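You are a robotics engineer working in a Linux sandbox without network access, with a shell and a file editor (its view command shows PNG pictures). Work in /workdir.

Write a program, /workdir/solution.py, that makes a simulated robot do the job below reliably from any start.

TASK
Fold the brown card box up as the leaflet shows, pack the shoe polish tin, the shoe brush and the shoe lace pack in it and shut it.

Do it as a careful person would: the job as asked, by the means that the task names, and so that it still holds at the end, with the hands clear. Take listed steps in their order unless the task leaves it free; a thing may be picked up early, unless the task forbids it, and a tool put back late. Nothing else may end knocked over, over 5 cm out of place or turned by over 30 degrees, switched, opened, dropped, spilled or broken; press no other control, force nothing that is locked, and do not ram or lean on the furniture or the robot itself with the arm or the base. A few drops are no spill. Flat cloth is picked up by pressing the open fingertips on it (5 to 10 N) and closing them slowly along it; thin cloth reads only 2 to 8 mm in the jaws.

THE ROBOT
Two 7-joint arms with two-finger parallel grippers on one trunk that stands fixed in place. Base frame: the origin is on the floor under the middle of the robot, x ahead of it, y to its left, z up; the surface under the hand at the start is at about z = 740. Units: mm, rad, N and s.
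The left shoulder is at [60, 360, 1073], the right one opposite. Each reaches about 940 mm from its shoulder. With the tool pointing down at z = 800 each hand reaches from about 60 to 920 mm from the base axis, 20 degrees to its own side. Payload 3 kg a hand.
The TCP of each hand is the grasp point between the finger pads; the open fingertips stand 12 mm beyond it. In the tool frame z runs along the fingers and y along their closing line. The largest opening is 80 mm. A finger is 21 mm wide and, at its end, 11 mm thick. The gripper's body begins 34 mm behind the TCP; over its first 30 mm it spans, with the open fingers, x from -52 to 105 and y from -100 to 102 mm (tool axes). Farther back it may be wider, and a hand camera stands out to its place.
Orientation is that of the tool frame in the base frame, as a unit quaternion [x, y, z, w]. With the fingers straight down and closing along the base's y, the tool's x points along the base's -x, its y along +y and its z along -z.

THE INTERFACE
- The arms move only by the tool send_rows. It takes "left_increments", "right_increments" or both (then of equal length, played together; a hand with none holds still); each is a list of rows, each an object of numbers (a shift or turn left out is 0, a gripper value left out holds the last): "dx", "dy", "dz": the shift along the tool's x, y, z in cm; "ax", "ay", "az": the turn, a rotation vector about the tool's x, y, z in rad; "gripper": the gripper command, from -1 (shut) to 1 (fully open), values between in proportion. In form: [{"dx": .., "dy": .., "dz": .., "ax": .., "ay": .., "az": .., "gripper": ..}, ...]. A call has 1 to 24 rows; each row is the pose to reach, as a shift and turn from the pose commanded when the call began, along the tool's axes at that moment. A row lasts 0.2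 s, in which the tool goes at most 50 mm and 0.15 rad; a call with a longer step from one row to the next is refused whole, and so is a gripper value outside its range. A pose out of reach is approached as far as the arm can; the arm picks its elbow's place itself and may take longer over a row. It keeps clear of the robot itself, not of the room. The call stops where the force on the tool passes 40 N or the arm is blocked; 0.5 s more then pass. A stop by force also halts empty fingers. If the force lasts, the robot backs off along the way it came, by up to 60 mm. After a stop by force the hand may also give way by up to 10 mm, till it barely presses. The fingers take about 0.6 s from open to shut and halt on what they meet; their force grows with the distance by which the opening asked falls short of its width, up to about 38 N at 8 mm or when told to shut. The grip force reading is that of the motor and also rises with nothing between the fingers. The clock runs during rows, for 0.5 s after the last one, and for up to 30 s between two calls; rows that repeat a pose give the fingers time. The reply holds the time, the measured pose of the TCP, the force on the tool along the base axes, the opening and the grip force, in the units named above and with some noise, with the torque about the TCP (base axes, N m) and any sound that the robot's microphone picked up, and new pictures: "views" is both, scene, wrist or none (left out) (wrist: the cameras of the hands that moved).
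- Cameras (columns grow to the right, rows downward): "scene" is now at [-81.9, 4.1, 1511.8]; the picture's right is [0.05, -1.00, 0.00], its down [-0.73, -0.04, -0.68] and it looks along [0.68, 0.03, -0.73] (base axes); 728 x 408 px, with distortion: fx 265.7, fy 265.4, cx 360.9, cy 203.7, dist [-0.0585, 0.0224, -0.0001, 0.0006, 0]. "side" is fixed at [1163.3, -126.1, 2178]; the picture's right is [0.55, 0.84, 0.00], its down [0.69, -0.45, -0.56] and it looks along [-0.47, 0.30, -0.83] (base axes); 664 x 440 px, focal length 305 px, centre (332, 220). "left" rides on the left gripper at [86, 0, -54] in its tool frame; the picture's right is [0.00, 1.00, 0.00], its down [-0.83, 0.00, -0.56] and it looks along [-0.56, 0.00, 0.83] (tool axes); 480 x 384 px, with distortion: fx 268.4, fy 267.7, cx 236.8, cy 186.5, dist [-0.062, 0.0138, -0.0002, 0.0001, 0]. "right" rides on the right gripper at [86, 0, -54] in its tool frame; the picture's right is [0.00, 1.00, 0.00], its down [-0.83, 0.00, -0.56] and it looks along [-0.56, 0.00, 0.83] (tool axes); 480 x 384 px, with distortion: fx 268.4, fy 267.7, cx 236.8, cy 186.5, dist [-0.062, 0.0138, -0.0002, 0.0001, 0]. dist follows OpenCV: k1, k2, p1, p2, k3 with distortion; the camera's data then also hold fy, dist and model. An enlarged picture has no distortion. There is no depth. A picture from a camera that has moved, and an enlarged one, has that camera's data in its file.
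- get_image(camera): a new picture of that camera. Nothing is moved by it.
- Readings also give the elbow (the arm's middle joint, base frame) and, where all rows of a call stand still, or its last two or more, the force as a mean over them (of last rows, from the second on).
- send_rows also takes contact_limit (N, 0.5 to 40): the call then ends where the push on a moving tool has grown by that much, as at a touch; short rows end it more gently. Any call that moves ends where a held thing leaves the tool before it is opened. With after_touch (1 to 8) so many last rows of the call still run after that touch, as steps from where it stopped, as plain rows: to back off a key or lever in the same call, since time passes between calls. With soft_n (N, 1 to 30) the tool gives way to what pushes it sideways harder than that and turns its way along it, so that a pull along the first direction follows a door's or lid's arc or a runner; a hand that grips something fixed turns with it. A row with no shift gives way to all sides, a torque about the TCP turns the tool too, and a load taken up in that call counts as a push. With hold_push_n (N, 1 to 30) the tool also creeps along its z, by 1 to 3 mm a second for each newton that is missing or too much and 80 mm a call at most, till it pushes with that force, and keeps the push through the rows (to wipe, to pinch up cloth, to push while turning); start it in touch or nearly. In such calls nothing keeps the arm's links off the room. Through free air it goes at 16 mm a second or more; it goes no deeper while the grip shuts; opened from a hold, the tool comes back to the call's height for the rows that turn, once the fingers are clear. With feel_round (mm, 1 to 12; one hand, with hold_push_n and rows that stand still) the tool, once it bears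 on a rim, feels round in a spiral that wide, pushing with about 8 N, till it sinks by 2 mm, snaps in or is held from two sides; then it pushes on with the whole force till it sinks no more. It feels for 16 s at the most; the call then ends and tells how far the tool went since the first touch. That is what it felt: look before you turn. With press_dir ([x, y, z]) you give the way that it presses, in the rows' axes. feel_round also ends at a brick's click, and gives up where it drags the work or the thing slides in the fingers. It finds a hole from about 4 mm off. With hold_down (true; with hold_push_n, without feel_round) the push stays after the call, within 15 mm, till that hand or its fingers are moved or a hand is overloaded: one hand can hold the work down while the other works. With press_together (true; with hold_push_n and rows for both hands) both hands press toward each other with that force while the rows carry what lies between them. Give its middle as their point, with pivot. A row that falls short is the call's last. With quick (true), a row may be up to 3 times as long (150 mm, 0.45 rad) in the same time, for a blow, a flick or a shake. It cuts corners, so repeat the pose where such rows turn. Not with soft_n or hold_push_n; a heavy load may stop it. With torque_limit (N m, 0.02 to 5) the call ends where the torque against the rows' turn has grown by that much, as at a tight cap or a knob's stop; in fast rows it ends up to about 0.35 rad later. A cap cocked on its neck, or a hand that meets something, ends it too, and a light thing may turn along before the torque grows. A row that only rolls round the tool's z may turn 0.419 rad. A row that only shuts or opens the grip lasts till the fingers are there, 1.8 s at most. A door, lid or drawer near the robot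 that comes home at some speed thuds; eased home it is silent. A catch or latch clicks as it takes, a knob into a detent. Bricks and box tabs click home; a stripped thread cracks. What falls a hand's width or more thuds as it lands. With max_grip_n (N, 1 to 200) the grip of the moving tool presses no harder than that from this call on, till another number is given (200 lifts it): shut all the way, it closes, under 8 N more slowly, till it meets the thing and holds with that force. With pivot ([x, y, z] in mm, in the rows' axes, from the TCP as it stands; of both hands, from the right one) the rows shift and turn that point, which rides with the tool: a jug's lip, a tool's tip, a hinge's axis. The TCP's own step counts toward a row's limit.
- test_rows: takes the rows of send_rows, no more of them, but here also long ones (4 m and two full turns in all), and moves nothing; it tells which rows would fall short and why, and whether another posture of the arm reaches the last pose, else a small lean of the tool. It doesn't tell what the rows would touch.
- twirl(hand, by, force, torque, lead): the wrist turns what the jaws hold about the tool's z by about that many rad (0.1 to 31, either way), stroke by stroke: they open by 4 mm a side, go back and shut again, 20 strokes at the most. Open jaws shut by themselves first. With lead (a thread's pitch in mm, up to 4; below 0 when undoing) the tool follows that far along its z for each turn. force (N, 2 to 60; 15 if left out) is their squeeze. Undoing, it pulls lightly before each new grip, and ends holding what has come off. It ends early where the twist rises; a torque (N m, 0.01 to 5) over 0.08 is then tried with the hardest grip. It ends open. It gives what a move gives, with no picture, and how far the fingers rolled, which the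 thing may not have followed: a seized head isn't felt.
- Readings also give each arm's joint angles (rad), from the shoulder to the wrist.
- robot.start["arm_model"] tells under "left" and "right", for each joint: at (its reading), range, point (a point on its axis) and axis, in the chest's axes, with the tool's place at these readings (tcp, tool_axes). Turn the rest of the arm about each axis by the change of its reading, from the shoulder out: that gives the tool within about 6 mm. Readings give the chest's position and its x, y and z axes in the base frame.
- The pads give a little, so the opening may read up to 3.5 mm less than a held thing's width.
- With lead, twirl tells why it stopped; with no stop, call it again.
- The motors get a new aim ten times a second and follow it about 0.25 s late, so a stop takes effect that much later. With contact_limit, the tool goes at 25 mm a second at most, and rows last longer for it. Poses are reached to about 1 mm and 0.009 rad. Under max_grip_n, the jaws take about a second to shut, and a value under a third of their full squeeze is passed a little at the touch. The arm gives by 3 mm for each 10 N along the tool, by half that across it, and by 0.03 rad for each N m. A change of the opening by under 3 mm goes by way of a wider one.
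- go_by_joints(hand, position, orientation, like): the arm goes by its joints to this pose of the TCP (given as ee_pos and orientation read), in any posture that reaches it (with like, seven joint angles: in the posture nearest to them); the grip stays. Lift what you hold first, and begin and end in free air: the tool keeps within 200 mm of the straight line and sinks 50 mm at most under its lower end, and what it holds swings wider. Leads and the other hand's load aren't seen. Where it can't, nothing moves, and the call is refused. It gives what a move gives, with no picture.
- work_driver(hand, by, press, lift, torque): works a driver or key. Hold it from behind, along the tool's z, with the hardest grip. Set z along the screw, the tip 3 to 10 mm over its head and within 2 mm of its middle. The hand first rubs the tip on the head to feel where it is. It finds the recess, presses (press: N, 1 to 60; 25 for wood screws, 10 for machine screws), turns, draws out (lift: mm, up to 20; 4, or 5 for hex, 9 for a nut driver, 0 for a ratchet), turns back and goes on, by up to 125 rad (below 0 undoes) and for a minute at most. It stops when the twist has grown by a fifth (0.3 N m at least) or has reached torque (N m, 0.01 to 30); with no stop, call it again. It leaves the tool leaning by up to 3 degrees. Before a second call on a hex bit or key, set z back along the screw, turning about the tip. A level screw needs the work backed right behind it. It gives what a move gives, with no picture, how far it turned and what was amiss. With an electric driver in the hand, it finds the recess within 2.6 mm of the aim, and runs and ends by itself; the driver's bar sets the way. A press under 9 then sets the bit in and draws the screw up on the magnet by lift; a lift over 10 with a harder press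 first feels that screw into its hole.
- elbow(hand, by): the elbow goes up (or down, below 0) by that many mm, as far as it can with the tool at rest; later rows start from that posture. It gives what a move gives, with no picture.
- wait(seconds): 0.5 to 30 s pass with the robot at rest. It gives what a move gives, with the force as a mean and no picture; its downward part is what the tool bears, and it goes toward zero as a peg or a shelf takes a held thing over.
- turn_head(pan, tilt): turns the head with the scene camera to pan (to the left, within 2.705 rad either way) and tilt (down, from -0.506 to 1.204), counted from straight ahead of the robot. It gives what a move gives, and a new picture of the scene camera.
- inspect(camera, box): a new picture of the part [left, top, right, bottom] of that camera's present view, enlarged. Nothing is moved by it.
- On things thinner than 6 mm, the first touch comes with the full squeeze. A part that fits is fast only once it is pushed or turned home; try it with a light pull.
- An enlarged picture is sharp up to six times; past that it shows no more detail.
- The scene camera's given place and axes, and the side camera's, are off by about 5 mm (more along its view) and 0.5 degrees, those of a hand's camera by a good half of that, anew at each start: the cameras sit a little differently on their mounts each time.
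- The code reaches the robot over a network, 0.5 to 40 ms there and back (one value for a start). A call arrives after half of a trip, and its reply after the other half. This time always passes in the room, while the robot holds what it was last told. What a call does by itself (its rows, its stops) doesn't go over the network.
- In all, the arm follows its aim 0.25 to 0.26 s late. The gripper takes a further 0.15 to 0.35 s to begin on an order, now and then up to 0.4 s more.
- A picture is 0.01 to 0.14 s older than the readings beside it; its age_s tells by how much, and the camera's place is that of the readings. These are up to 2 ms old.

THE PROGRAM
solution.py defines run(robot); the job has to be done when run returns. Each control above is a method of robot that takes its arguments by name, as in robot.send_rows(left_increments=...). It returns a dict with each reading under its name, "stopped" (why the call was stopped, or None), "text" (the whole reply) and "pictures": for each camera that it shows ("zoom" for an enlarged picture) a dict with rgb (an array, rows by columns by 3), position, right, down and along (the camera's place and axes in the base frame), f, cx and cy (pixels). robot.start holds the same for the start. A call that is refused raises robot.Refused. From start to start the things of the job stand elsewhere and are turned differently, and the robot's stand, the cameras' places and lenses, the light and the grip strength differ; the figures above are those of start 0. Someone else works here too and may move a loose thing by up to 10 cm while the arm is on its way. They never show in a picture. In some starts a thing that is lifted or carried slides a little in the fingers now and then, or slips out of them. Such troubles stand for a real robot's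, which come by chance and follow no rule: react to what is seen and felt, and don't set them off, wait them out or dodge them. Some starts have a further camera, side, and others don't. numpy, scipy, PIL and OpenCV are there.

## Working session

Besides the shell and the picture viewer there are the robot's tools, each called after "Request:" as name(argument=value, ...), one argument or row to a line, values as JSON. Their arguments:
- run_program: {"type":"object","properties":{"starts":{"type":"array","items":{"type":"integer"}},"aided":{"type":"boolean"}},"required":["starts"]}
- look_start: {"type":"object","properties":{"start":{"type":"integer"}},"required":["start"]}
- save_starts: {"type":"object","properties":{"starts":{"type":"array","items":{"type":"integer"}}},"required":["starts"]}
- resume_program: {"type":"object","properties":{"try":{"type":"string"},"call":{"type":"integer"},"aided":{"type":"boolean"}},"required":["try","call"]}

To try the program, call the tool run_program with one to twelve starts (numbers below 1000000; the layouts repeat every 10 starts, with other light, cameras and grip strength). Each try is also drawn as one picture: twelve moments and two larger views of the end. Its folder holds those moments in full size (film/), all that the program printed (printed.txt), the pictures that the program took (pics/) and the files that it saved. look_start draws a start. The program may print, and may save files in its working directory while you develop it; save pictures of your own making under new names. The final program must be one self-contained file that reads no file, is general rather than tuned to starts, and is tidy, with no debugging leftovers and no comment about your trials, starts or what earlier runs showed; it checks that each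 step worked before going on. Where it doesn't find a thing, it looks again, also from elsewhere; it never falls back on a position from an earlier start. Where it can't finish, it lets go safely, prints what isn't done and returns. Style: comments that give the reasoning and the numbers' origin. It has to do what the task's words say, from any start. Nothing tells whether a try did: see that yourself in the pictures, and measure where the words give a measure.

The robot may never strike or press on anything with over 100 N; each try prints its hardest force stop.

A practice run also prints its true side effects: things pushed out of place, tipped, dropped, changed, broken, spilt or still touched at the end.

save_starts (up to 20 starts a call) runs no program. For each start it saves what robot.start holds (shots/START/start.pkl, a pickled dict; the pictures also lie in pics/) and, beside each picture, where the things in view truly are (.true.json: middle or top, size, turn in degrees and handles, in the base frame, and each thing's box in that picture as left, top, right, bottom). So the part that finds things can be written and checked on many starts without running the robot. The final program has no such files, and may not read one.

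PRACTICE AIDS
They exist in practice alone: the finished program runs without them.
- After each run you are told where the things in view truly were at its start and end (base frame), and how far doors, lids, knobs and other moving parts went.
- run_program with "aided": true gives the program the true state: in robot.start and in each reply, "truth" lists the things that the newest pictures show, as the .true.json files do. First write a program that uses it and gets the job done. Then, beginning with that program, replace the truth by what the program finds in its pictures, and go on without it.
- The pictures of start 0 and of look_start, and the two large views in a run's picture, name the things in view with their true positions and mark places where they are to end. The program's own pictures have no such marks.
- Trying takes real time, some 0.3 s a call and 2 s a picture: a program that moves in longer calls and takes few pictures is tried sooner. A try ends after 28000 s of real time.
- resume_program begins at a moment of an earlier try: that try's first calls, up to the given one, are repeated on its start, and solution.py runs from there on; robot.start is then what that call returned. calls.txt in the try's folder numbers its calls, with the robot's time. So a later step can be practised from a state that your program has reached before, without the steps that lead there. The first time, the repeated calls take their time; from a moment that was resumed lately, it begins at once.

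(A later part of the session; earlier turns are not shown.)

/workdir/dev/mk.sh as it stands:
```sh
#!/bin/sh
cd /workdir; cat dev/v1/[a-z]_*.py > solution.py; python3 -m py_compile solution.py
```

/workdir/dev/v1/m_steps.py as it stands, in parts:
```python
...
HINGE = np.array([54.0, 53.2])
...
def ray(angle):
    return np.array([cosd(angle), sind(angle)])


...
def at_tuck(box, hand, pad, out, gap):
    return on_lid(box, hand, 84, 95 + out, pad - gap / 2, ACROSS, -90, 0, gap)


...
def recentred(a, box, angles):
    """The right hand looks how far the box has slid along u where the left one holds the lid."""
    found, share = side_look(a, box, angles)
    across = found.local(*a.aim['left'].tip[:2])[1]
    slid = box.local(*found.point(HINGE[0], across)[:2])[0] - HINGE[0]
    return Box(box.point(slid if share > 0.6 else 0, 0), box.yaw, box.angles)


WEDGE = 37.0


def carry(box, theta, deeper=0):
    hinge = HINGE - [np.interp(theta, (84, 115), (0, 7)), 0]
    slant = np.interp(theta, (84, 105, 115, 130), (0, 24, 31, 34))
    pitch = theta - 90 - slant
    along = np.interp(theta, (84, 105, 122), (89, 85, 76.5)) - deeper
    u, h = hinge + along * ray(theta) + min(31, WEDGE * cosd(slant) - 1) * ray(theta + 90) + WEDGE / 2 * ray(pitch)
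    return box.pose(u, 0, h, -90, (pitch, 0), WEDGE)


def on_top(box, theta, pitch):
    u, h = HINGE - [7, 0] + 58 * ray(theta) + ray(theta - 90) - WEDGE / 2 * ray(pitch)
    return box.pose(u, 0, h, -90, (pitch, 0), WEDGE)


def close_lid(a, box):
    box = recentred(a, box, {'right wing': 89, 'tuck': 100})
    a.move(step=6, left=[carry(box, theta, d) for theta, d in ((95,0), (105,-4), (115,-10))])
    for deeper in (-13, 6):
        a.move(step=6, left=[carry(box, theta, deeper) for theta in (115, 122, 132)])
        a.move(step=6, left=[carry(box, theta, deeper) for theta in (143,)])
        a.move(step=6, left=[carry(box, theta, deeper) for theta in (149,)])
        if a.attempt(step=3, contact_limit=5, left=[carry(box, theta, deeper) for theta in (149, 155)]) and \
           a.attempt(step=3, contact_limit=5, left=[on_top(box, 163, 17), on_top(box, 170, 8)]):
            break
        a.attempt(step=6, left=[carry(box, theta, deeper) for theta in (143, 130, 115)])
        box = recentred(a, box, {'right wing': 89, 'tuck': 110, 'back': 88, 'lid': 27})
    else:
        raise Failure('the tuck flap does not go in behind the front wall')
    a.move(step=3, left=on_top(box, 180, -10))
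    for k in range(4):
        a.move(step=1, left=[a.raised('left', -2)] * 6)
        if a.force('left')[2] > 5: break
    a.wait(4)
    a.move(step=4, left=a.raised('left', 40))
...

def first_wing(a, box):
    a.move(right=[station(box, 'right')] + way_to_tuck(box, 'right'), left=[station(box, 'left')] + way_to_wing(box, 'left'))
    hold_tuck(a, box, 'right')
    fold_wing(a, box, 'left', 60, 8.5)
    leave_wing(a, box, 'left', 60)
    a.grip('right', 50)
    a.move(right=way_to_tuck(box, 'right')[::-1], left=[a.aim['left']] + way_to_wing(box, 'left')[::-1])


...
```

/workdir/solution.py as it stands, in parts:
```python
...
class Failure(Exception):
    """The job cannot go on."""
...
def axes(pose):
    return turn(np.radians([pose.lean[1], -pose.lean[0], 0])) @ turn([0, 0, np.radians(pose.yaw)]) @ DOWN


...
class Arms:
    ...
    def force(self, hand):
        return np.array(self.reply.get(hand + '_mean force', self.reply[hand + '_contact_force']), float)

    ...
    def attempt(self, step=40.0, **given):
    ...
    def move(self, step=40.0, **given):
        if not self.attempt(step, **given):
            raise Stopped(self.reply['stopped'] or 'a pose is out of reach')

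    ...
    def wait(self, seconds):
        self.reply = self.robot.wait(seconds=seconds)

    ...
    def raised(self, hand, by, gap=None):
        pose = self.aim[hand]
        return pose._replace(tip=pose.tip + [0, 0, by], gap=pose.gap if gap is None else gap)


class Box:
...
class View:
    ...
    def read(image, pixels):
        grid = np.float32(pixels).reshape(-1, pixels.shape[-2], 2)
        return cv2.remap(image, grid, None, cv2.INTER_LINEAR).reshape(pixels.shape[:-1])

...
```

Request:
resume_program(
  try="052_start7",
  call=220,
  aided=true,
)

```text
start 7: the program ran to its end; ended at 590 s after 37 calls; force stops 0; side effects: none; picture: runs/057_start7/film.png
truly, at the start (base frame, mm): brown card box middle [633.0, -49.0, 741.0], turned -105.0 degrees; shoe polish tin middle [669.0, 330.0, 749.0], turned -91.0 degrees; brown card box inside top [637.0, -50.0, 742.0], turned -105.0 degrees; shoe brush middle [623.0, -312.0, 751.0], turned -101.0 degrees; shoe lace pack middle [736.0, -328.0, 749.0], turned -91.0 degrees; brown card box right inner wall middle [592.0, -206.0, 741.0], turned to -0.0 degrees (shut 90.0, open 0.0); brown card box right wall top middle [599.0, -180.0, 741.0], turned to -0.0 degrees (shut 90.0, open 0.0); brown card box right outer wall middle [606.0, -152.0, 741.0], turned to -0.0 degrees (shut 90.0, open 0.0); brown card box right front ear middle [538.0, -126.0, 741.0], turned to -0.0 degrees (shut 90.0, open 0.0); brown card box right back ear middle [679.0, -163.0, 741.0], turned to 0.0 degrees (shut 90.0, open 0.0); brown card box left inner wall middle [674.0, 109.0, 741.0], turned to -0.0 degrees (shut 90.0, open 0.0); brown card box left wall top middle [667.0, 82.0, 741.0], turned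 to -0.0 degrees (shut 90.0, open 0.0); brown card box left front ear middle [588.0, 66.0, 741.0], turned to -0.0 degrees (shut 90.0, open 0.0); brown card box left outer wall middle [660.0, 55.0, 741.0], turned to -0.0 degrees (shut 90.0, open 0.0); brown card box right lid wing middle [754.0, -175.0, 741.0], turned to 0.0 degrees (shut 90.0, open 0.0); brown card box front wall middle [561.0, -30.0, 741.0], turned to 0.0 degrees (shut 90.0, open 0.0)
truly, at the end (base frame, mm): brown card box middle [630.0, 11.0, 741.0], turned -91.0 degrees; shoe polish tin middle [630.0, 13.0, 751.0], turned -93.0 degrees; brown card box inside top [634.0, 10.0, 742.0], turned -91.0 degrees; shoe brush middle [634.0, 61.0, 753.0], turned 179.0 degrees; shoe lace pack middle [625.0, -35.0, 751.0], turned -180.0 degrees; brown card box right wall top middle [628.0, -68.0, 794.0], turned to 78.5 degrees (shut 90.0, open 0.0); brown card box right lid wing middle [624.0, -62.0, 805.0], turned to 89.3 degrees (shut 90.0, open 0.0); brown card box right back ear middle [655.0, -69.0, 765.0], turned to 89.4 degrees (shut 90.0, open 0.0); brown card box right outer wall middle [628.0, -70.0, 767.0], turned to 89.6 degrees (shut 90.0, open 0.0); brown card box right inner wall middle [628.0, -65.0, 769.0], turned to 100.5 degrees (shut 90.0, open 0.0); brown card box right front ear middle [598.0, -67.0, 767.0], turned to 89.4 degrees (shut 90.0, open 0.0); brown card box left lid wing middle [628.0, 84.0, 805.0], turned to 87.8 degrees (shut 90.0, open 0.0); brown card box lid middle [638.0, 10.0, 820.0], turned to 53.9 degrees (shut 90.0, open 0.0); brown card box left wall top middle [632.0, 89.0, 793.0], turned to 90.4 degrees (shut 90.0, open 0.0); brown card box left front ear middle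 [601.0, 90.0, 767.0], turned to 89.4 degrees (shut 90.0, open 0.0); brown card box back wall middle [678.0, 9.0, 767.0], turned to 91.5 degrees (shut 90.0, open 0.0)
truly, parts that move: brown card box right inner wall turns from 90 (shut) to 0 (open) degrees: -0 at the start, -0 to 100.5 on the way, 100.5 at the end; brown card box right wall top turns from 90 (shut) to 0 (open) degrees: -0 at the start, -0 to 79.6 on the way, 78.5 at the end; brown card box right outer wall turns from 90 (shut) to 0 (open) degrees: -0 at the start, -0 to 89.6 on the way, 89.6 at the end; brown card box right front ear turns from 90 (shut) to 0 (open) degrees: -0 at the start, -0 to 89.4 on the way, 89.4 at the end; brown card box right back ear turns from 90 (shut) to 0 (open) degrees: 0 at the start, 0 to 89.4 on the way, 89.4 at the end; brown card box left inner wall turns from 90 (shut) to 0 (open) degrees: -0 at the start, -0 to 88.7 on the way, 88.7 at the end; brown card box left wall top turns from 90 (shut) to 0 (open) degrees: -0 at the start, -0 to 90.6 on the way, 90.4 at the end; brown card box left front ear turns from 90 (shut) to 0 (open) degrees: -0 at the start, -0 to 89.4 on the way, 89.4 at the end
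```

```bash
cd /workdir; r=$(ls runs | tail -1); cut -c1-140 runs/$r/dev.txt; python3 dev/lg.py $r 237 275 fW,bW,Lid,tuck
```

```text
resumed /workdir/runs/053_start7 221 0.5
[237] t541 ['side_look:2', 'recentred:2'] 0.9s box [591.2  13.1] y-1.7 q0.75 err [-0.8  0.1] 0.3 fW=86(?) bW=85(84) tuck=100(101) LfE=89(?) 
   NOTE 242 ['close_lid:7', 'shut:6'] stopped in row 4 (left hand): the force on the tool changed by as much as was asked; the commanded pos
[244] t555 ['side_look:2', 'recentred:2'] 0.9s box [605.9  11.1] y2.1 q0.66 err [-0.1  0.1] 0.1 fW=86(84) bW=88(92) Lid=27(33) tuck=110(69) 
[255] t577 ['side_look:2', 'shut:7'] 2.2s box [591.5  63.4] y38.6 q0.12 err [-38.5  52.4] 39.6 fW=86(?) bW=90(92) Lid=111(54) tuck=88(?) LfE
[258] end box[630, 11, 741] y-1 t0 LLidw=88 LWt=90 LfE=89 Lid=54 RLidw=89 RWt=78 RbE=89 RfE=89 RiW=100 RoW=90 bW=92
237 side_look:1 R79,-165,112 g80 | box592,13 y-2 bW=84 Lid=-0 tuck=101
238 close_lid:2 L4,-1,119 g28 | box586,11 y1 fW=86 bW=92 Lid=24 tuck=113
239 close_lid:4 L-12,-1,103 F-1,-0,2 g37 | box586,11 y1 fW=86 bW=92 Lid=37 tuck=108
240 close_lid:5 L-23,-1,88 g37 | box587,10 y1 fW=86 bW=92 Lid=51 tuck=105
241 close_lid:6 L-28,-1,81 F-1,1,2 g37 | box590,10 y1 fW=86 bW=92 Lid=58 tuck=103
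242 close_lid:7 L-32,-1,78 F1,-0,2 g37 | box593,10 y1 fW=84 Lid=61 tuck=96 STOP
243 close_lid:10 L-16,-2,123 g37 | box606,11 y2 fW=84 bW=92 Lid=33 tuck=69
244 side_look:1 R53,-167,112 g80 | box606,11 y2 fW=84 bW=92 Lid=33 tuck=69
245 close_lid:4 L-36,-1,90 g37 | box639,12 y1 fW=84 Lid=58 tuck=67
246 close_lid:5 L-41,-1,80 g37 | box638,12 y1 fW=84 Lid=65 tuck=69
247 close_lid:6 L-44,-1,72 F0,0,2 g37 | box639,12 y1 fW=84 Lid=69 tuck=70
248 close_lid:7 L-46,-1,66 g37 | box640,13 y1 fW=84 Lid=73 tuck=69
249 close_lid:8 L-53,-3,62 g37 | box632,11 y-1 fW=84 Lid=81 tuck=60
250 close_lid:14 L-53,-2,61 F-1,1,6 g36 | box632,10 y-1 fW=84 Lid=86 tuck=31
251 close_lid:16 L-52,-2,59 F-2,1,7 g36 | box632,10 y-1 fW=84 Lid=88 tuck=13
252 close_lid:18 | box632,10 y-1 fW=84 Lid=88 tuck=9
253 close_lid:19 L-52,-3,96 g36 | box630,11 y-1 fW=84 Lid=63 tuck=30
254 close_lid:20 L-55,212,151 g0 | box630,11 y-1 bW=92 Lid=54
255 side_look:1 R38,-165,112 g80 | box630,11 y-1 bW=92 Lid=54
256  | box630,11 y-1 bW=92 Lid=54
257 snap:2 | box630,11 y-1 bW=92 Lid=54
258 snap:6 | box630,11 y-1 bW=92 Lid=54
```

```bash
cd /workdir; python3 - <<'E'
p='/workdir/dev/v1/m_steps.py'; s=open(p).read()
i=s.index('WEDGE = 37.0'); j=s.index('def first_wing')
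new='''WEDGE = 37.0
CARRY = np.array([(84, 54, 89, 6, -6), (105, 49.3, 70, 2.8, -9), (115, 47, 61, 1, -6), (122, 47, 56.5, 1, 0),
                  (155, 47, 56, 1, 31), (163, 47, 58, 1, 17), (170, 47, 58, 1, 8), (180, 47, 58, 1, -10)])
CARRY[1:6, 2] += [3, 8, 13, 14, 8]


def carry(box, theta, gap=WEDGE):
    hinge, along, behind, pitch = (np.interp(theta, CARRY[:, 0], column) for column in CARRY.T[1:])
    u, h = [hinge, HINGE[1]] + along * ray(theta) + behind * ray(theta - 90) - gap / 2 * ray(pitch)
    return box.pose(u, 0, h, -90, (pitch, 0), gap)


def close_lid(a, box):
    box = recentred(a, box, {'right wing': 89, 'tuck': 100})
    a.move(step=6, left=[carry(box, theta) for theta in (95, 105, 115)])
    box = recentred(a, box, {'right wing': 89, 'tuck': 116, 'back': 91, 'lid': 25})
    a.move(step=6, left=[carry(box, theta) for theta in (122, 135, 146)])
    for gap in (WEDGE, WEDGE - 10, WEDGE - 16):
        if gap < WEDGE:
            pose = a.aim['left']
            a.attempt(step=2, left=[pose._replace(tip=pose.tip - (pose.gap - gap) / 2 * axes(pose)[:, 1], gap=gap)] * 4)
        if a.attempt(step=4, contact_limit=5, left=carry(box, 156, gap)) and a.force('left')[2] < 6:
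            break
    else:
        raise Failure('the tuck flap does not go in behind the front wall')
    a.move(step=4, left=[carry(box, 163), carry(box, 170)])
    a.move(step=3, left=carry(box, 180))
    for k in range(4):
        a.move(step=1, left=[a.raised('left', -2)] * 6)
        if a.force('left')[2] > 5: break
    a.wait(4)
    a.move(step=4, left=a.raised('left', 40))
    a.move(left=[a.raised('left', 60), box.pose(-20, 215, 150, -45, (0, 0), 0)])


'''
s=s[:i]+new+s[j:]
open(p,'w').write(s)
E
sh dev/mk.sh; python3 -c "
import solution as S
b=S.Box([0,0,0],0); print(S.axes(S.carry(b,155))[:,1], S.carry(b,84), S.at_tuck(b,'left',31,-6,37))"
```

```text
[0.9 0.  0.5] Pose(tip=array([ 50.9,   0. , 143. ]), yaw=-90.0, lean=array([-6.,  0.]), gap=37.0) Pose(tip=array([ 50.9,   0. , 143. ]), yaw=np.float64(-90.0), lean=array([-6.,  0.]), gap=37)
```

```bash
cd /workdir; sed -i 's/tip=pose.tip - (pose.gap - gap) \/ 2/tip=pose.tip + (pose.gap - gap) \/ 2/' dev/v1/m_steps.py; sh dev/mk.sh
```

```text
(no output)
```

Request:
resume_program(
  try="052_start7",
  call=220,
  aided=true,
)

```text
start 7: the program ran to its end; ended at 578 s after 30 calls; force stops 0; side effects: none; picture: runs/058_start7/film.png
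truly, at the start (base frame, mm): brown card box middle [633.0, -49.0, 741.0], turned -105.0 degrees; shoe polish tin middle [669.0, 330.0, 749.0], turned -91.0 degrees; brown card box inside top [637.0, -50.0, 742.0], turned -105.0 degrees; shoe brush middle [623.0, -312.0, 751.0], turned -101.0 degrees; shoe lace pack middle [736.0, -328.0, 749.0], turned -91.0 degrees; brown card box right inner wall middle [592.0, -206.0, 741.0], turned to -0.0 degrees (shut 90.0, open 0.0); brown card box right wall top middle [599.0, -180.0, 741.0], turned to -0.0 degrees (shut 90.0, open 0.0); brown card box right outer wall middle [606.0, -152.0, 741.0], turned to -0.0 degrees (shut 90.0, open 0.0); brown card box right front ear middle [538.0, -126.0, 741.0], turned to -0.0 degrees (shut 90.0, open 0.0); brown card box right back ear middle [679.0, -163.0, 741.0], turned to 0.0 degrees (shut 90.0, open 0.0); brown card box left inner wall middle [674.0, 109.0, 741.0], turned to -0.0 degrees (shut 90.0, open 0.0); brown card box left wall top middle [667.0, 82.0, 741.0], turned to -0.0 degrees (shut 90.0, open 0.0); brown card box left front ear middle [588.0, 66.0, 741.0], turned to -0.0 degrees (shut 90.0, open 0.0); brown card box left outer wall middle [660.0, 55.0, 741.0], turned to -0.0 degrees (shut 90.0, open 0.0); brown card box right lid wing middle [754.0, -175.0, 741.0], turned to 0.0 degrees (shut 90.0, open 0.0); brown card box front wall middle [561.0, -30.0, 741.0], turned to 0.0 degrees (shut 90.0, open 0.0)
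truly, at the end (base frame, mm): brown card box middle [598.0, 15.0, 741.0], turned -89.0 degrees; shoe polish tin middle [599.0, 17.0, 751.0], turned -91.0 degrees; brown card box inside top [602.0, 15.0, 742.0], turned -89.0 degrees; shoe brush middle [599.0, 65.0, 753.0], turned -178.0 degrees; shoe lace pack middle [595.0, -29.0, 751.0], turned -177.0 degrees; brown card box right wall top middle [600.0, -64.0, 794.0], turned to 78.5 degrees (shut 90.0, open 0.0); brown card box right lid wing middle [597.0, -58.0, 806.0], turned to 88.0 degrees (shut 90.0, open 0.0); brown card box right back ear middle [628.0, -63.0, 765.0], turned to 89.4 degrees (shut 90.0, open 0.0); brown card box right outer wall middle [601.0, -66.0, 767.0], turned to 89.6 degrees (shut 90.0, open 0.0); brown card box right inner wall middle [600.0, -61.0, 769.0], turned to 100.6 degrees (shut 90.0, open 0.0); brown card box right front ear middle [571.0, -65.0, 767.0], turned to 89.4 degrees (shut 90.0, open 0.0); brown card box left lid wing middle [593.0, 88.0, 806.0], turned to 87.8 degrees (shut 90.0, open 0.0); brown card box left wall top middle [596.0, 93.0, 793.0], turned to 90.5 degrees (shut 90.0, open 0.0); brown card box left front ear middle [567.0, 93.0, 767.0], turned to 89.4 degrees (shut 90.0, open 0.0); brown card box left outer wall middle [596.0, 96.0, 767.0], turned to 89.5 degrees (shut 90.0, open 0.0); brown card box left inner wall middle [596.0, 91.0, 768.0], turned to 88.7 degrees (shut 90.0, open 0.0)
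truly, parts that move: brown card box right inner wall turns from 90 (shut) to 0 (open) degrees: -0 at the start, -0 to 100.6 on the way, 100.6 at the end; brown card box right wall top turns from 90 (shut) to 0 (open) degrees: -0 at the start, -0 to 79.6 on the way, 78.5 at the end; brown card box right outer wall turns from 90 (shut) to 0 (open) degrees: -0 at the start, -0 to 89.6 on the way, 89.6 at the end; brown card box right front ear turns from 90 (shut) to 0 (open) degrees: -0 at the start, -0 to 89.4 on the way, 89.4 at the end; brown card box right back ear turns from 90 (shut) to 0 (open) degrees: 0 at the start, 0 to 89.4 on the way, 89.4 at the end; brown card box left inner wall turns from 90 (shut) to 0 (open) degrees: -0 at the start, -0 to 88.7 on the way, 88.7 at the end; brown card box left wall top turns from 90 (shut) to 0 (open) degrees: -0 at the start, -0 to 90.6 on the way, 90.5 at the end; brown card box left front ear turns from 90 (shut) to 0 (open) degrees: -0 at the start, -0 to 89.4 on the way, 89.4 at the end
```

```bash
cd /workdir; r=$(ls runs | tail -1); cut -c1-140 runs/$r/dev.txt; python3 dev/lg.py $r 237 275 fW,bW,Lid,tuck
```

```text
resumed /workdir/runs/053_start7 221 0.5
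[237] t542 ['side_look:2', 'recentred:2'] 0.9s box [590.9  13.5] y-2.6 q0.74 err [-0.1  0.5] -0.6 fW=86(?) bW=85(84) tuck=100(101) LfE=89(?)
[239] t546 ['side_look:2', 'recentred:2'] 0.1s box [590.3  12.5] y-2.1 q0.81 err [-0.7  0.5] -0.1 fW=86(86) bW=91(92) Lid=25(25) tuck=116(10
[248] t566 ['side_look:2', 'shut:7'] 2.1s box [597.3  14.8] y1.6 q0.68 err [-0.7 -0.2] 0.2 fW=86(?) bW=90(?) Lid=56(?) tuck=88(?) LfE=89(89)
[251] end box[598, 15, 741] y1 t0 LLidw=88 LWt=90 LfE=89 LiW=89 LoW=90 RLidw=88 RWt=78 RbE=89 RfE=89 RiW=101 RoW=90
237 side_look:1 R81,-165,112 g80 | box591,13 y-2 bW=84 Lid=-0 tuck=101
238 close_lid:2 L-1,-2,118 g38 | box591,12 y-2 fW=86 bW=92 Lid=25 tuck=102
239 side_look:1 R81,-164,112 g80 | box591,12 y-2 fW=86 bW=92 Lid=25 tuck=102
240 close_lid:4 L-31,-3,86 g37 | box592,12 y0 fW=86 bW=92 Lid=56 tuck=92
241 close_lid:9 L-39,-4,73 g37 | box597,14 y1 fW=86 Lid=67 tuck=81
242 close_lid:13 L-41,-5,61 g37 | box601,15 y2 fW=86 Lid=81 tuck=59
243 close_lid:14 L-40,-4,61 F-1,1,8 g37 | box600,14 y2 fW=86 Lid=86 tuck=34
244 close_lid:16 L-40,-4,60 F-2,-0,9 g36 | box600,14 y2 fW=86 Lid=86 tuck=26
245 close_lid:18 | box600,14 y2 fW=86 Lid=87 tuck=22
246 close_lid:19 L-38,-5,96 g37 | box598,15 y1 fW=86 bW=92 Lid=59 tuck=41
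247 close_lid:20 L-31,209,150 g0 | box598,15 y1
248 side_look:1 R65,-171,112 g80 | box598,15 y1
249  | box598,15 y1
250 snap:2 | box598,15 y1
251 snap:6 | box598,15 y1
```

```bash
cd /workdir; sed -i 's/CARRY\[1:6, 2\] += .*/CARRY[1:6, 2] += [2, 5, 8, 8.5, 5]/' dev/v1/m_steps.py; sh dev/mk.sh
```

```text
(no output)
```

Request:
resume_program(
  try="052_start7",
  call=220,
  aided=true,
)

```text
start 7: the program ran to its end; ended at 579 s after 32 calls; force stops 0; side effects: none; picture: runs/059_start7/film.png
truly, at the start (base frame, mm): brown card box middle [633.0, -49.0, 741.0], turned -105.0 degrees; shoe polish tin middle [669.0, 330.0, 749.0], turned -91.0 degrees; brown card box inside top [637.0, -50.0, 742.0], turned -105.0 degrees; shoe brush middle [623.0, -312.0, 751.0], turned -101.0 degrees; shoe lace pack middle [736.0, -328.0, 749.0], turned -91.0 degrees; brown card box right inner wall middle [592.0, -206.0, 741.0], turned to -0.0 degrees (shut 90.0, open 0.0); brown card box right wall top middle [599.0, -180.0, 741.0], turned to -0.0 degrees (shut 90.0, open 0.0); brown card box right outer wall middle [606.0, -152.0, 741.0], turned to -0.0 degrees (shut 90.0, open 0.0); brown card box right front ear middle [538.0, -126.0, 741.0], turned to -0.0 degrees (shut 90.0, open 0.0); brown card box right back ear middle [679.0, -163.0, 741.0], turned to 0.0 degrees (shut 90.0, open 0.0); brown card box left inner wall middle [674.0, 109.0, 741.0], turned to -0.0 degrees (shut 90.0, open 0.0); brown card box left wall top middle [667.0, 82.0, 741.0], turned to -0.0 degrees (shut 90.0, open 0.0); brown card box left front ear middle [588.0, 66.0, 741.0], turned to -0.0 degrees (shut 90.0, open 0.0); brown card box left outer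 wall middle [660.0, 55.0, 741.0], turned to -0.0 degrees (shut 90.0, open 0.0); brown card box right lid wing middle [754.0, -175.0, 741.0], turned to 0.0 degrees (shut 90.0, open 0.0); brown card box front wall middle [561.0, -30.0, 741.0], turned to 0.0 degrees (shut 90.0, open 0.0)
truly, at the end (base frame, mm): brown card box middle [609.0, 14.0, 741.0], turned -89.0 degrees; shoe polish tin middle [610.0, 15.0, 751.0], turned -91.0 degrees; brown card box inside top [613.0, 14.0, 742.0], turned -89.0 degrees; shoe brush middle [611.0, 63.0, 753.0], turned -178.0 degrees; shoe lace pack middle [606.0, -31.0, 751.0], turned -178.0 degrees; brown card box right wall top middle [610.0, -65.0, 794.0], turned to 78.5 degrees (shut 90.0, open 0.0); brown card box right lid wing middle [607.0, -59.0, 806.0], turned to 89.0 degrees (shut 90.0, open 0.0); brown card box right back ear middle [637.0, -65.0, 765.0], turned to 89.4 degrees (shut 90.0, open 0.0); brown card box right outer wall middle [610.0, -67.0, 767.0], turned to 89.6 degrees (shut 90.0, open 0.0); brown card box right inner wall middle [610.0, -62.0, 769.0], turned to 100.5 degrees (shut 90.0, open 0.0); brown card box right front ear middle [580.0, -65.0, 767.0], turned to 89.4 degrees (shut 90.0, open 0.0); brown card box left lid wing middle [605.0, 87.0, 806.0], turned to 87.7 degrees (shut 90.0, open 0.0); brown card box left wall top middle [608.0, 92.0, 793.0], turned to 90.4 degrees (shut 90.0, open 0.0); brown card box lid middle [618.0, 14.0, 821.0], turned to 53.0 degrees (shut 90.0, open 0.0); brown card box left front ear middle [578.0, 92.0, 767.0], turned to 89.4 degrees (shut 90.0, open 0.0); brown card box left outer wall middle [608.0, 95.0, 767.0], turned to 89.5 degrees (shut 90.0,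 open 0.0)
truly, parts that move: brown card box right inner wall turns from 90 (shut) to 0 (open) degrees: -0 at the start, -0 to 100.5 on the way, 100.5 at the end; brown card box right wall top turns from 90 (shut) to 0 (open) degrees: -0 at the start, -0 to 79.6 on the way, 78.5 at the end; brown card box right outer wall turns from 90 (shut) to 0 (open) degrees: -0 at the start, -0 to 89.6 on the way, 89.6 at the end; brown card box right front ear turns from 90 (shut) to 0 (open) degrees: -0 at the start, -0 to 89.4 on the way, 89.4 at the end; brown card box right back ear turns from 90 (shut) to 0 (open) degrees: 0 at the start, 0 to 89.4 on the way, 89.4 at the end; brown card box left inner wall turns from 90 (shut) to 0 (open) degrees: -0 at the start, -0 to 88.7 on the way, 88.7 at the end; brown card box left wall top turns from 90 (shut) to 0 (open) degrees: -0 at the start, -0 to 90.6 on the way, 90.4 at the end; brown card box left front ear turns from 90 (shut) to 0 (open) degrees: -0 at the start, -0 to 89.4 on the way, 89.4 at the end
```

```bash
cd /workdir; r=$(ls runs | tail -1); cut -c1-140 runs/$r/dev.txt; python3 dev/lg.py $r 237 275 fW,bW,Lid,tuck
```

```text
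resumed /workdir/runs/053_start7 221 0.5
[237] t541 ['side_look:2', 'recentred:2'] 0.6s box [592.6  13.3] y-2.4 q0.79 err [-0.4  0.3] -0.4 fW=86(?) bW=85(84) tuck=100(101) LfE=89(?)
[239] t546 ['side_look:2', 'recentred:2'] 0.2s box [591.9  12.2] y-1.8 q0.81 err [-1.1  0.2] 0.2 fW=86(86) bW=91(92) Lid=25(25) tuck=116(108
   NOTE 241 ['close_lid:9', 'shut:6'] stopped in row 3 (left hand): the force on the tool changed by as much as was asked; the commanded pos
[250] t567 ['side_look:2', 'shut:7'] 1.5s box [590.3  54.2] y16.1 q0.16 err [-18.7  40.2] 15.2 fW=86(?) bW=90(?) Lid=98(53) tuck=88(?) LfE=8
[253] end box[609, 14, 741] y1 t0 LLidw=88 LWt=90 LfE=89 Lid=53 LoW=90 RLidw=89 RWt=78 RbE=89 RfE=89 RiW=100 RoW=90
237 side_look:1 R78,-165,112 g80 | box593,13 y-2 bW=84 Lid=-0 tuck=101
238 close_lid:2 L1,-2,115 F-0,-0,2 g37 | box593,12 y-2 fW=86 bW=92 Lid=25 tuck=108
239 side_look:1 R80,-164,112 g80 | box593,12 y-2 fW=86 bW=92 Lid=25 tuck=108
240 close_lid:4 L-28,-2,82 g37 | box595,12 y1 fW=86 bW=92 Lid=57 tuck=100
241 close_lid:9 L-35,-3,78 g37 | box600,13 y1 fW=84 Lid=62 tuck=90 STOP
242 close_lid:8 L-39,-4,81 g27 | box609,14 y1 fW=84 Lid=64 tuck=80
243 close_lid:9 L-42,-4,75 g27 | box612,14 y2 fW=84 Lid=69 tuck=76
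244 close_lid:13 L-48,-4,63 g37 | box612,14 y1 fW=84 Lid=80 tuck=62
245 close_lid:14 L-46,-5,61 F-0,2,7 g37 | box611,14 y1 fW=84 Lid=86 tuck=32
246 close_lid:16 L-47,-5,60 F0,2,8 g37 | box612,14 y1 fW=84 Lid=86 tuck=24
247 close_lid:18 | box612,13 y1 fW=84 Lid=87 tuck=20
248 close_lid:19 L-45,-4,96 g37 | box609,14 y1 fW=85 Lid=61 tuck=40
249 close_lid:20 L-41,210,150 g0 | box609,14 y1 Lid=53
250 side_look:1 R53,-169,112 g80 | box609,14 y1 Lid=53
251  | box609,14 y1 Lid=53
252 snap:2 | box609,14 y1 Lid=53
253 snap:6 | box609,14 y1 Lid=53
```

```bash
cd /workdir; ls; ls dev dev/v1; wc dev/v1/*.py; cat dev/mk.sh; cat dev/z_run_full.py
```

```text
__pycache__
dev
pics
runs
shots
solution.py
start0
dev:
base.py
chk.py
e1.py
ev.py
fake.py
fake_hooks.py
kin.py
lg.py
m_steps_040.py
m_steps_043.py
m_steps_046.py
m_steps_052.py
mk.sh
mont.py
sol_051.py
v1
v1_old
vis.py
vt.py
z_run_full.py

dev/v1:
a_motion.py
b_blank.py
c_vision.py
k_look.py
m_steps.py
y_dev.py
z_run.py
  171   803  6876 dev/v1/a_motion.py
   46   302  2078 dev/v1/b_blank.py
  359  2413 18355 dev/v1/c_vision.py
   90   631  4378 dev/v1/k_look.py
  537  3287 23877 dev/v1/m_steps.py
  132   556  7351 dev/v1/y_dev.py
    9    15   240 dev/v1/z_run.py
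 1344  8007 63155 total
#!/bin/sh
cd /workdir; cat dev/v1/[a-z]_*.py > solution.py; python3 -m py_compile solution.py

def run(robot):
    a=Arms(Spy(robot,0)); watch(a)
    try:
        fold_and_pack(a)
    except Failure as e:
        print('FAIL',a.robot.n,e)
        import traceback; traceback.print_exc(file=DEV)
```

```bash
cd /workdir; cat dev/v1/a_motion.py dev/v1/b_blank.py
```

```text
import numpy as np
import cv2
from collections import namedtuple
from scipy.spatial.transform import Rotation

SIDE = {'left': 1, 'right': -1}
OTHER = {'left': 'right', 'right': 'left'}
DOWN = np.diag([-1.0, 1.0, -1.0])
TIP = 12.0
CARD = 2.0

Pose = namedtuple('Pose', 'tip yaw lean gap')


class Failure(Exception):
    """The job cannot go on."""


class Stopped(Failure):
    """A move ended early."""


def turn(vector):
    return Rotation.from_rotvec(np.asarray(vector, float)).as_matrix()


def sind(a):
    return np.sin(np.radians(a))


def cosd(a):
    return np.cos(np.radians(a))


def axes(pose):
    return turn(np.radians([pose.lean[1], -pose.lean[0], 0])) @ turn([0, 0, np.radians(pose.yaw)]) @ DOWN


def blend(a, b, t):
    gap = b.gap if a.gap is None or b.gap is None else a.gap + (b.gap - a.gap) * t
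    return Pose(a.tip + (b.tip - a.tip) * t, a.yaw + (b.yaw - a.yaw) * t, a.lean + (b.lean - a.lean) * t, gap)


def pose_from(hand, tip, frame, gap):
    z = frame[:, 2]
    slant = np.hypot(z[0], z[1])
    lean = np.degrees(np.arctan2(slant, -z[2])) * z[:2] / max(slant, 1e-9)
    flat = turn(np.radians([lean[1], -lean[0], 0])).T @ frame @ DOWN
    yaw = np.degrees(np.arctan2(flat[1, 0], flat[0, 0]))
    middle = -50.0 * SIDE[hand]
    return Pose(np.asarray(tip, float), (yaw - middle + 180) % 360 - 180 + middle, lean, gap)


class Arms:
    def __init__(self, robot):
        self.robot = robot
        self.reply = robot.start
        self.aim = {hand: self.measured(hand, self.gap(hand)) for hand in SIDE}
        self.mounts = {hand: np.zeros(6) for hand in SIDE}

    def measured(self, hand, gap=None):
        frame = Rotation.from_quat(self.reply[hand + '_orientation']).as_matrix()
        return pose_from(hand, np.array(self.reply[hand + '_ee_pos']) + TIP * frame[:, 2], frame, gap)

    def gap(self, hand):
        return float(self.reply[hand + '_finger_gap'])

    def force(self, hand):
        return np.array(self.reply.get(hand + '_mean force', self.reply[hand + '_contact_force']), float)

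    def rows(self, hand, poses):
        frame = axes(self.aim[hand])
        origin = self.aim[hand].tip - TIP * frame[:, 2]
        rows = []
        for pose in poses:
            goal = axes(pose)
            shift = frame.T @ (pose.tip - TIP * goal[:, 2] - origin) / 10
            spin = Rotation.from_matrix(frame.T @ goal).as_rotvec()
            row = dict(zip(('dx', 'dy', 'dz', 'ax', 'ay', 'az'), map(float, np.r_[shift, spin])))
            if pose.gap is not None:
                row['gripper'] = float(np.clip(pose.gap / 40 - 1, -1, 1))
            rows.append(row)
        return rows

    def steps(self, a, b, step):
        spin = Rotation.from_matrix(axes(a).T @ axes(b)).magnitude()
        spin = max(spin, np.radians(np.hypot(abs(b.yaw - a.yaw), np.linalg.norm(b.lean - a.lean))))
        return int(max(1, np.ceil(np.linalg.norm(b.tip - a.tip) / step), np.ceil(spin / 0.135)))

    def attempt(self, step=40.0, **given):
        ways = {hand: given.pop(hand) for hand in SIDE if hand in given}
        ways = {hand: [way] if isinstance(way, Pose) else list(way) for hand, way in ways.items()}
        legs = max(len(way) for way in ways.values())
        paths = {hand: [] for hand in ways}
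        at = {hand: self.aim[hand] for hand in ways}
        for leg in range(legs):
            goal = {hand: way[min(leg, len(way) - 1)] for hand, way in ways.items()}
            count = max(self.steps(at[hand], goal[hand], step) for hand in ways)
            for hand in ways:
                paths[hand] += [blend(at[hand], goal[hand], (k + 1) / count) for k in range(count)]
            at = goal
        total = len(next(iter(paths.values())))
        for first in range(0, total, 24):
            part = {hand: path[first:first + 24] for hand, path in paths.items()}
            options = dict(given)
            if first + 24 < total:
                options.pop('views', None)
            self.reply = self.robot.send_rows(**{hand + '_increments': self.rows(hand, poses) for hand, poses in part.items()}, **options)
            if self.reply['stopped'] or 'out of reach' in self.reply['text']:
                for hand in SIDE if self.reply['stopped'] else part:
                    self.aim[hand] = self.measured(hand, self.aim[hand].gap)
                return False
            for hand, poses in part.items():
                gap = self.aim[hand].gap if poses[-1].gap is None else poses[-1].gap
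                self.aim[hand] = poses[-1]._replace(gap=gap)
        return True

    def move(self, step=40.0, **given):
        if not self.attempt(step, **given):
            raise Stopped(self.reply['stopped'] or 'a pose is out of reach')

    def grip(self, hand, gap, **options):
        self.aim[hand] = self.aim[hand]._replace(gap=gap)
        self.move(**{hand: self.aim[hand]}, **options)
        return self.gap(hand)

    def wait(self, seconds):
        self.reply = self.robot.wait(seconds=seconds)

    def views(self):
        """The hands' pictures in the newest reply."""
        poses = {hand: self.measured(hand, self.gap(hand)) for hand in SIDE}
        return [View(picture, hand, self.mounts[hand], poses) for hand, picture in self.reply['pictures'].items() if hand in SIDE]

    def visit(self, step=40.0, **ways):
        """Moves, lets the trunk settle for two rows, and gives the views of the hands that moved."""
        ways = {hand: [way] if isinstance(way, Pose) else list(way) for hand, way in ways.items()}
        legs = max(len(way) for way in ways.values()) + 2
        self.move(step, views='wrist', **{hand: way + way[-1:] * (legs - len(way)) for hand, way in ways.items()})
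        return self.views()

    def raised(self, hand, by, gap=None):
        pose = self.aim[hand]
        return pose._replace(tip=pose.tip + [0, 0, by], gap=pose.gap if gap is None else gap)


class Box:
    def __init__(self, origin, yaw, angles=None):
        self.origin, self.yaw, self.angles = np.array(origin, float), float(yaw), angles or {}
        self.frame = turn([0, 0, np.radians(yaw)])

    def bent(self, angles):
        return Box(self.origin, self.yaw, {**self.angles, **angles})

    def point(self, u, v, h=0.0):
        return self.origin + self.frame @ [u, v, h]

    def local(self, x, y):
        return (np.array([x, y]) - self.origin[:2]) @ self.frame[:2, :2]

    def holds(self, place):
        return bool(np.all(np.abs(self.local(*place[:2])) < [47, 76]))

    def pose(self, u, v, h, yaw=0.0, lean=(0.0, 0.0), gap=None):
        return Pose(self.point(u, v, h), self.yaw + yaw, self.frame[:2, :2] @ np.array(lean, float), gap)

    def rolled(self, hand, pose, v, degrees):
        spin = turn(self.frame[:, 0] * np.radians(degrees))
        pivot = self.point(0, v, 0)
        return pose_from(hand, pivot + spin @ (pose.tip - pivot), spin @ axes(pose), pose.gap)



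def mirrored(half):
    return half + [(u, -v) for u, v in reversed(half)]


def strip(u0, u1, v0, v1):
    return [(u0, v0), (u1, v0), (u1, v1), (u0, v1)]


def blank_panels():
    """name: (parent, a point of its crease, the crease's axis, outline), all on the flat blank"""
    panels = {
        'base': (None, None, None, strip(-49, 49, -81, 81)),
        'front': ('base', (-48.5, 0), (0, 1), mirrored([(-48.5, 79), (-100.5, 79), (-100.5, 10.5), (-93, 7.4), (-90, 0.1)])),
        'back': ('base', (48.5, 0), (0, -1), strip(48.5, 101, -79, 79)),
        'lid': ('back', (101, 0), (0, -1), strip(101, 196, -73, 73)),
        'tuck': ('lid', (196, 0), (0, -1), mirrored([(196, 69), (226, 69), (236, 64), (240, 55)])),
    }
    ear = [(51, 79), (51, 119), (55, 123), (83.5, 123), (98, 98), (99.5, 79)]
    wing = [(103, 73), (107, 86), (117, 98), (129, 108), (144, 117), (176, 117), (191, 73)]
    for side, s in SIDE.items():
        def add(name, parent, v, outline):
            panels[side + ' ' + name] = (parent, (0, v * s), (s, 0), [(a, b * s) for a, b in outline])
        add('front ear', 'front', 79, [(-u, v) for u, v in ear])
        add('back ear', 'back', 79, ear)
        add('outer', 'base', 81, strip(-49.5, 49.5, 81, 133))
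        add('top', side + ' outer', 133, strip(-47, 47, 133, 138))
        add('inner', side + ' top', 138, [(-46, 138), (46, 138), (43, 188.5), (8.5, 188.5), (8.5, 190), (-8.5, 190), (-8.5, 188.5), (-43, 188.5)])
        add('wing', 'lid', 73, wing)
    return panels


PANELS = blank_panels()


def folded(angles):
    """name: (turn, shift) that takes each panel's middle plane from the flat blank to its folded place"""
    placed = {'base': (np.eye(3), np.array([0, 0, CARD / 2]))}
    for name, (parent, point, axis, _) in PANELS.items():
        if parent:
            spin, shift = placed[parent]
            fold = turn(np.radians(angles.get(name, 0.0)) * np.array([*axis, 0.0]))
            point = np.array([*point, 0.0])
            placed[name] = (spin @ fold, shift + spin @ (point - fold @ point))
    return placed
```

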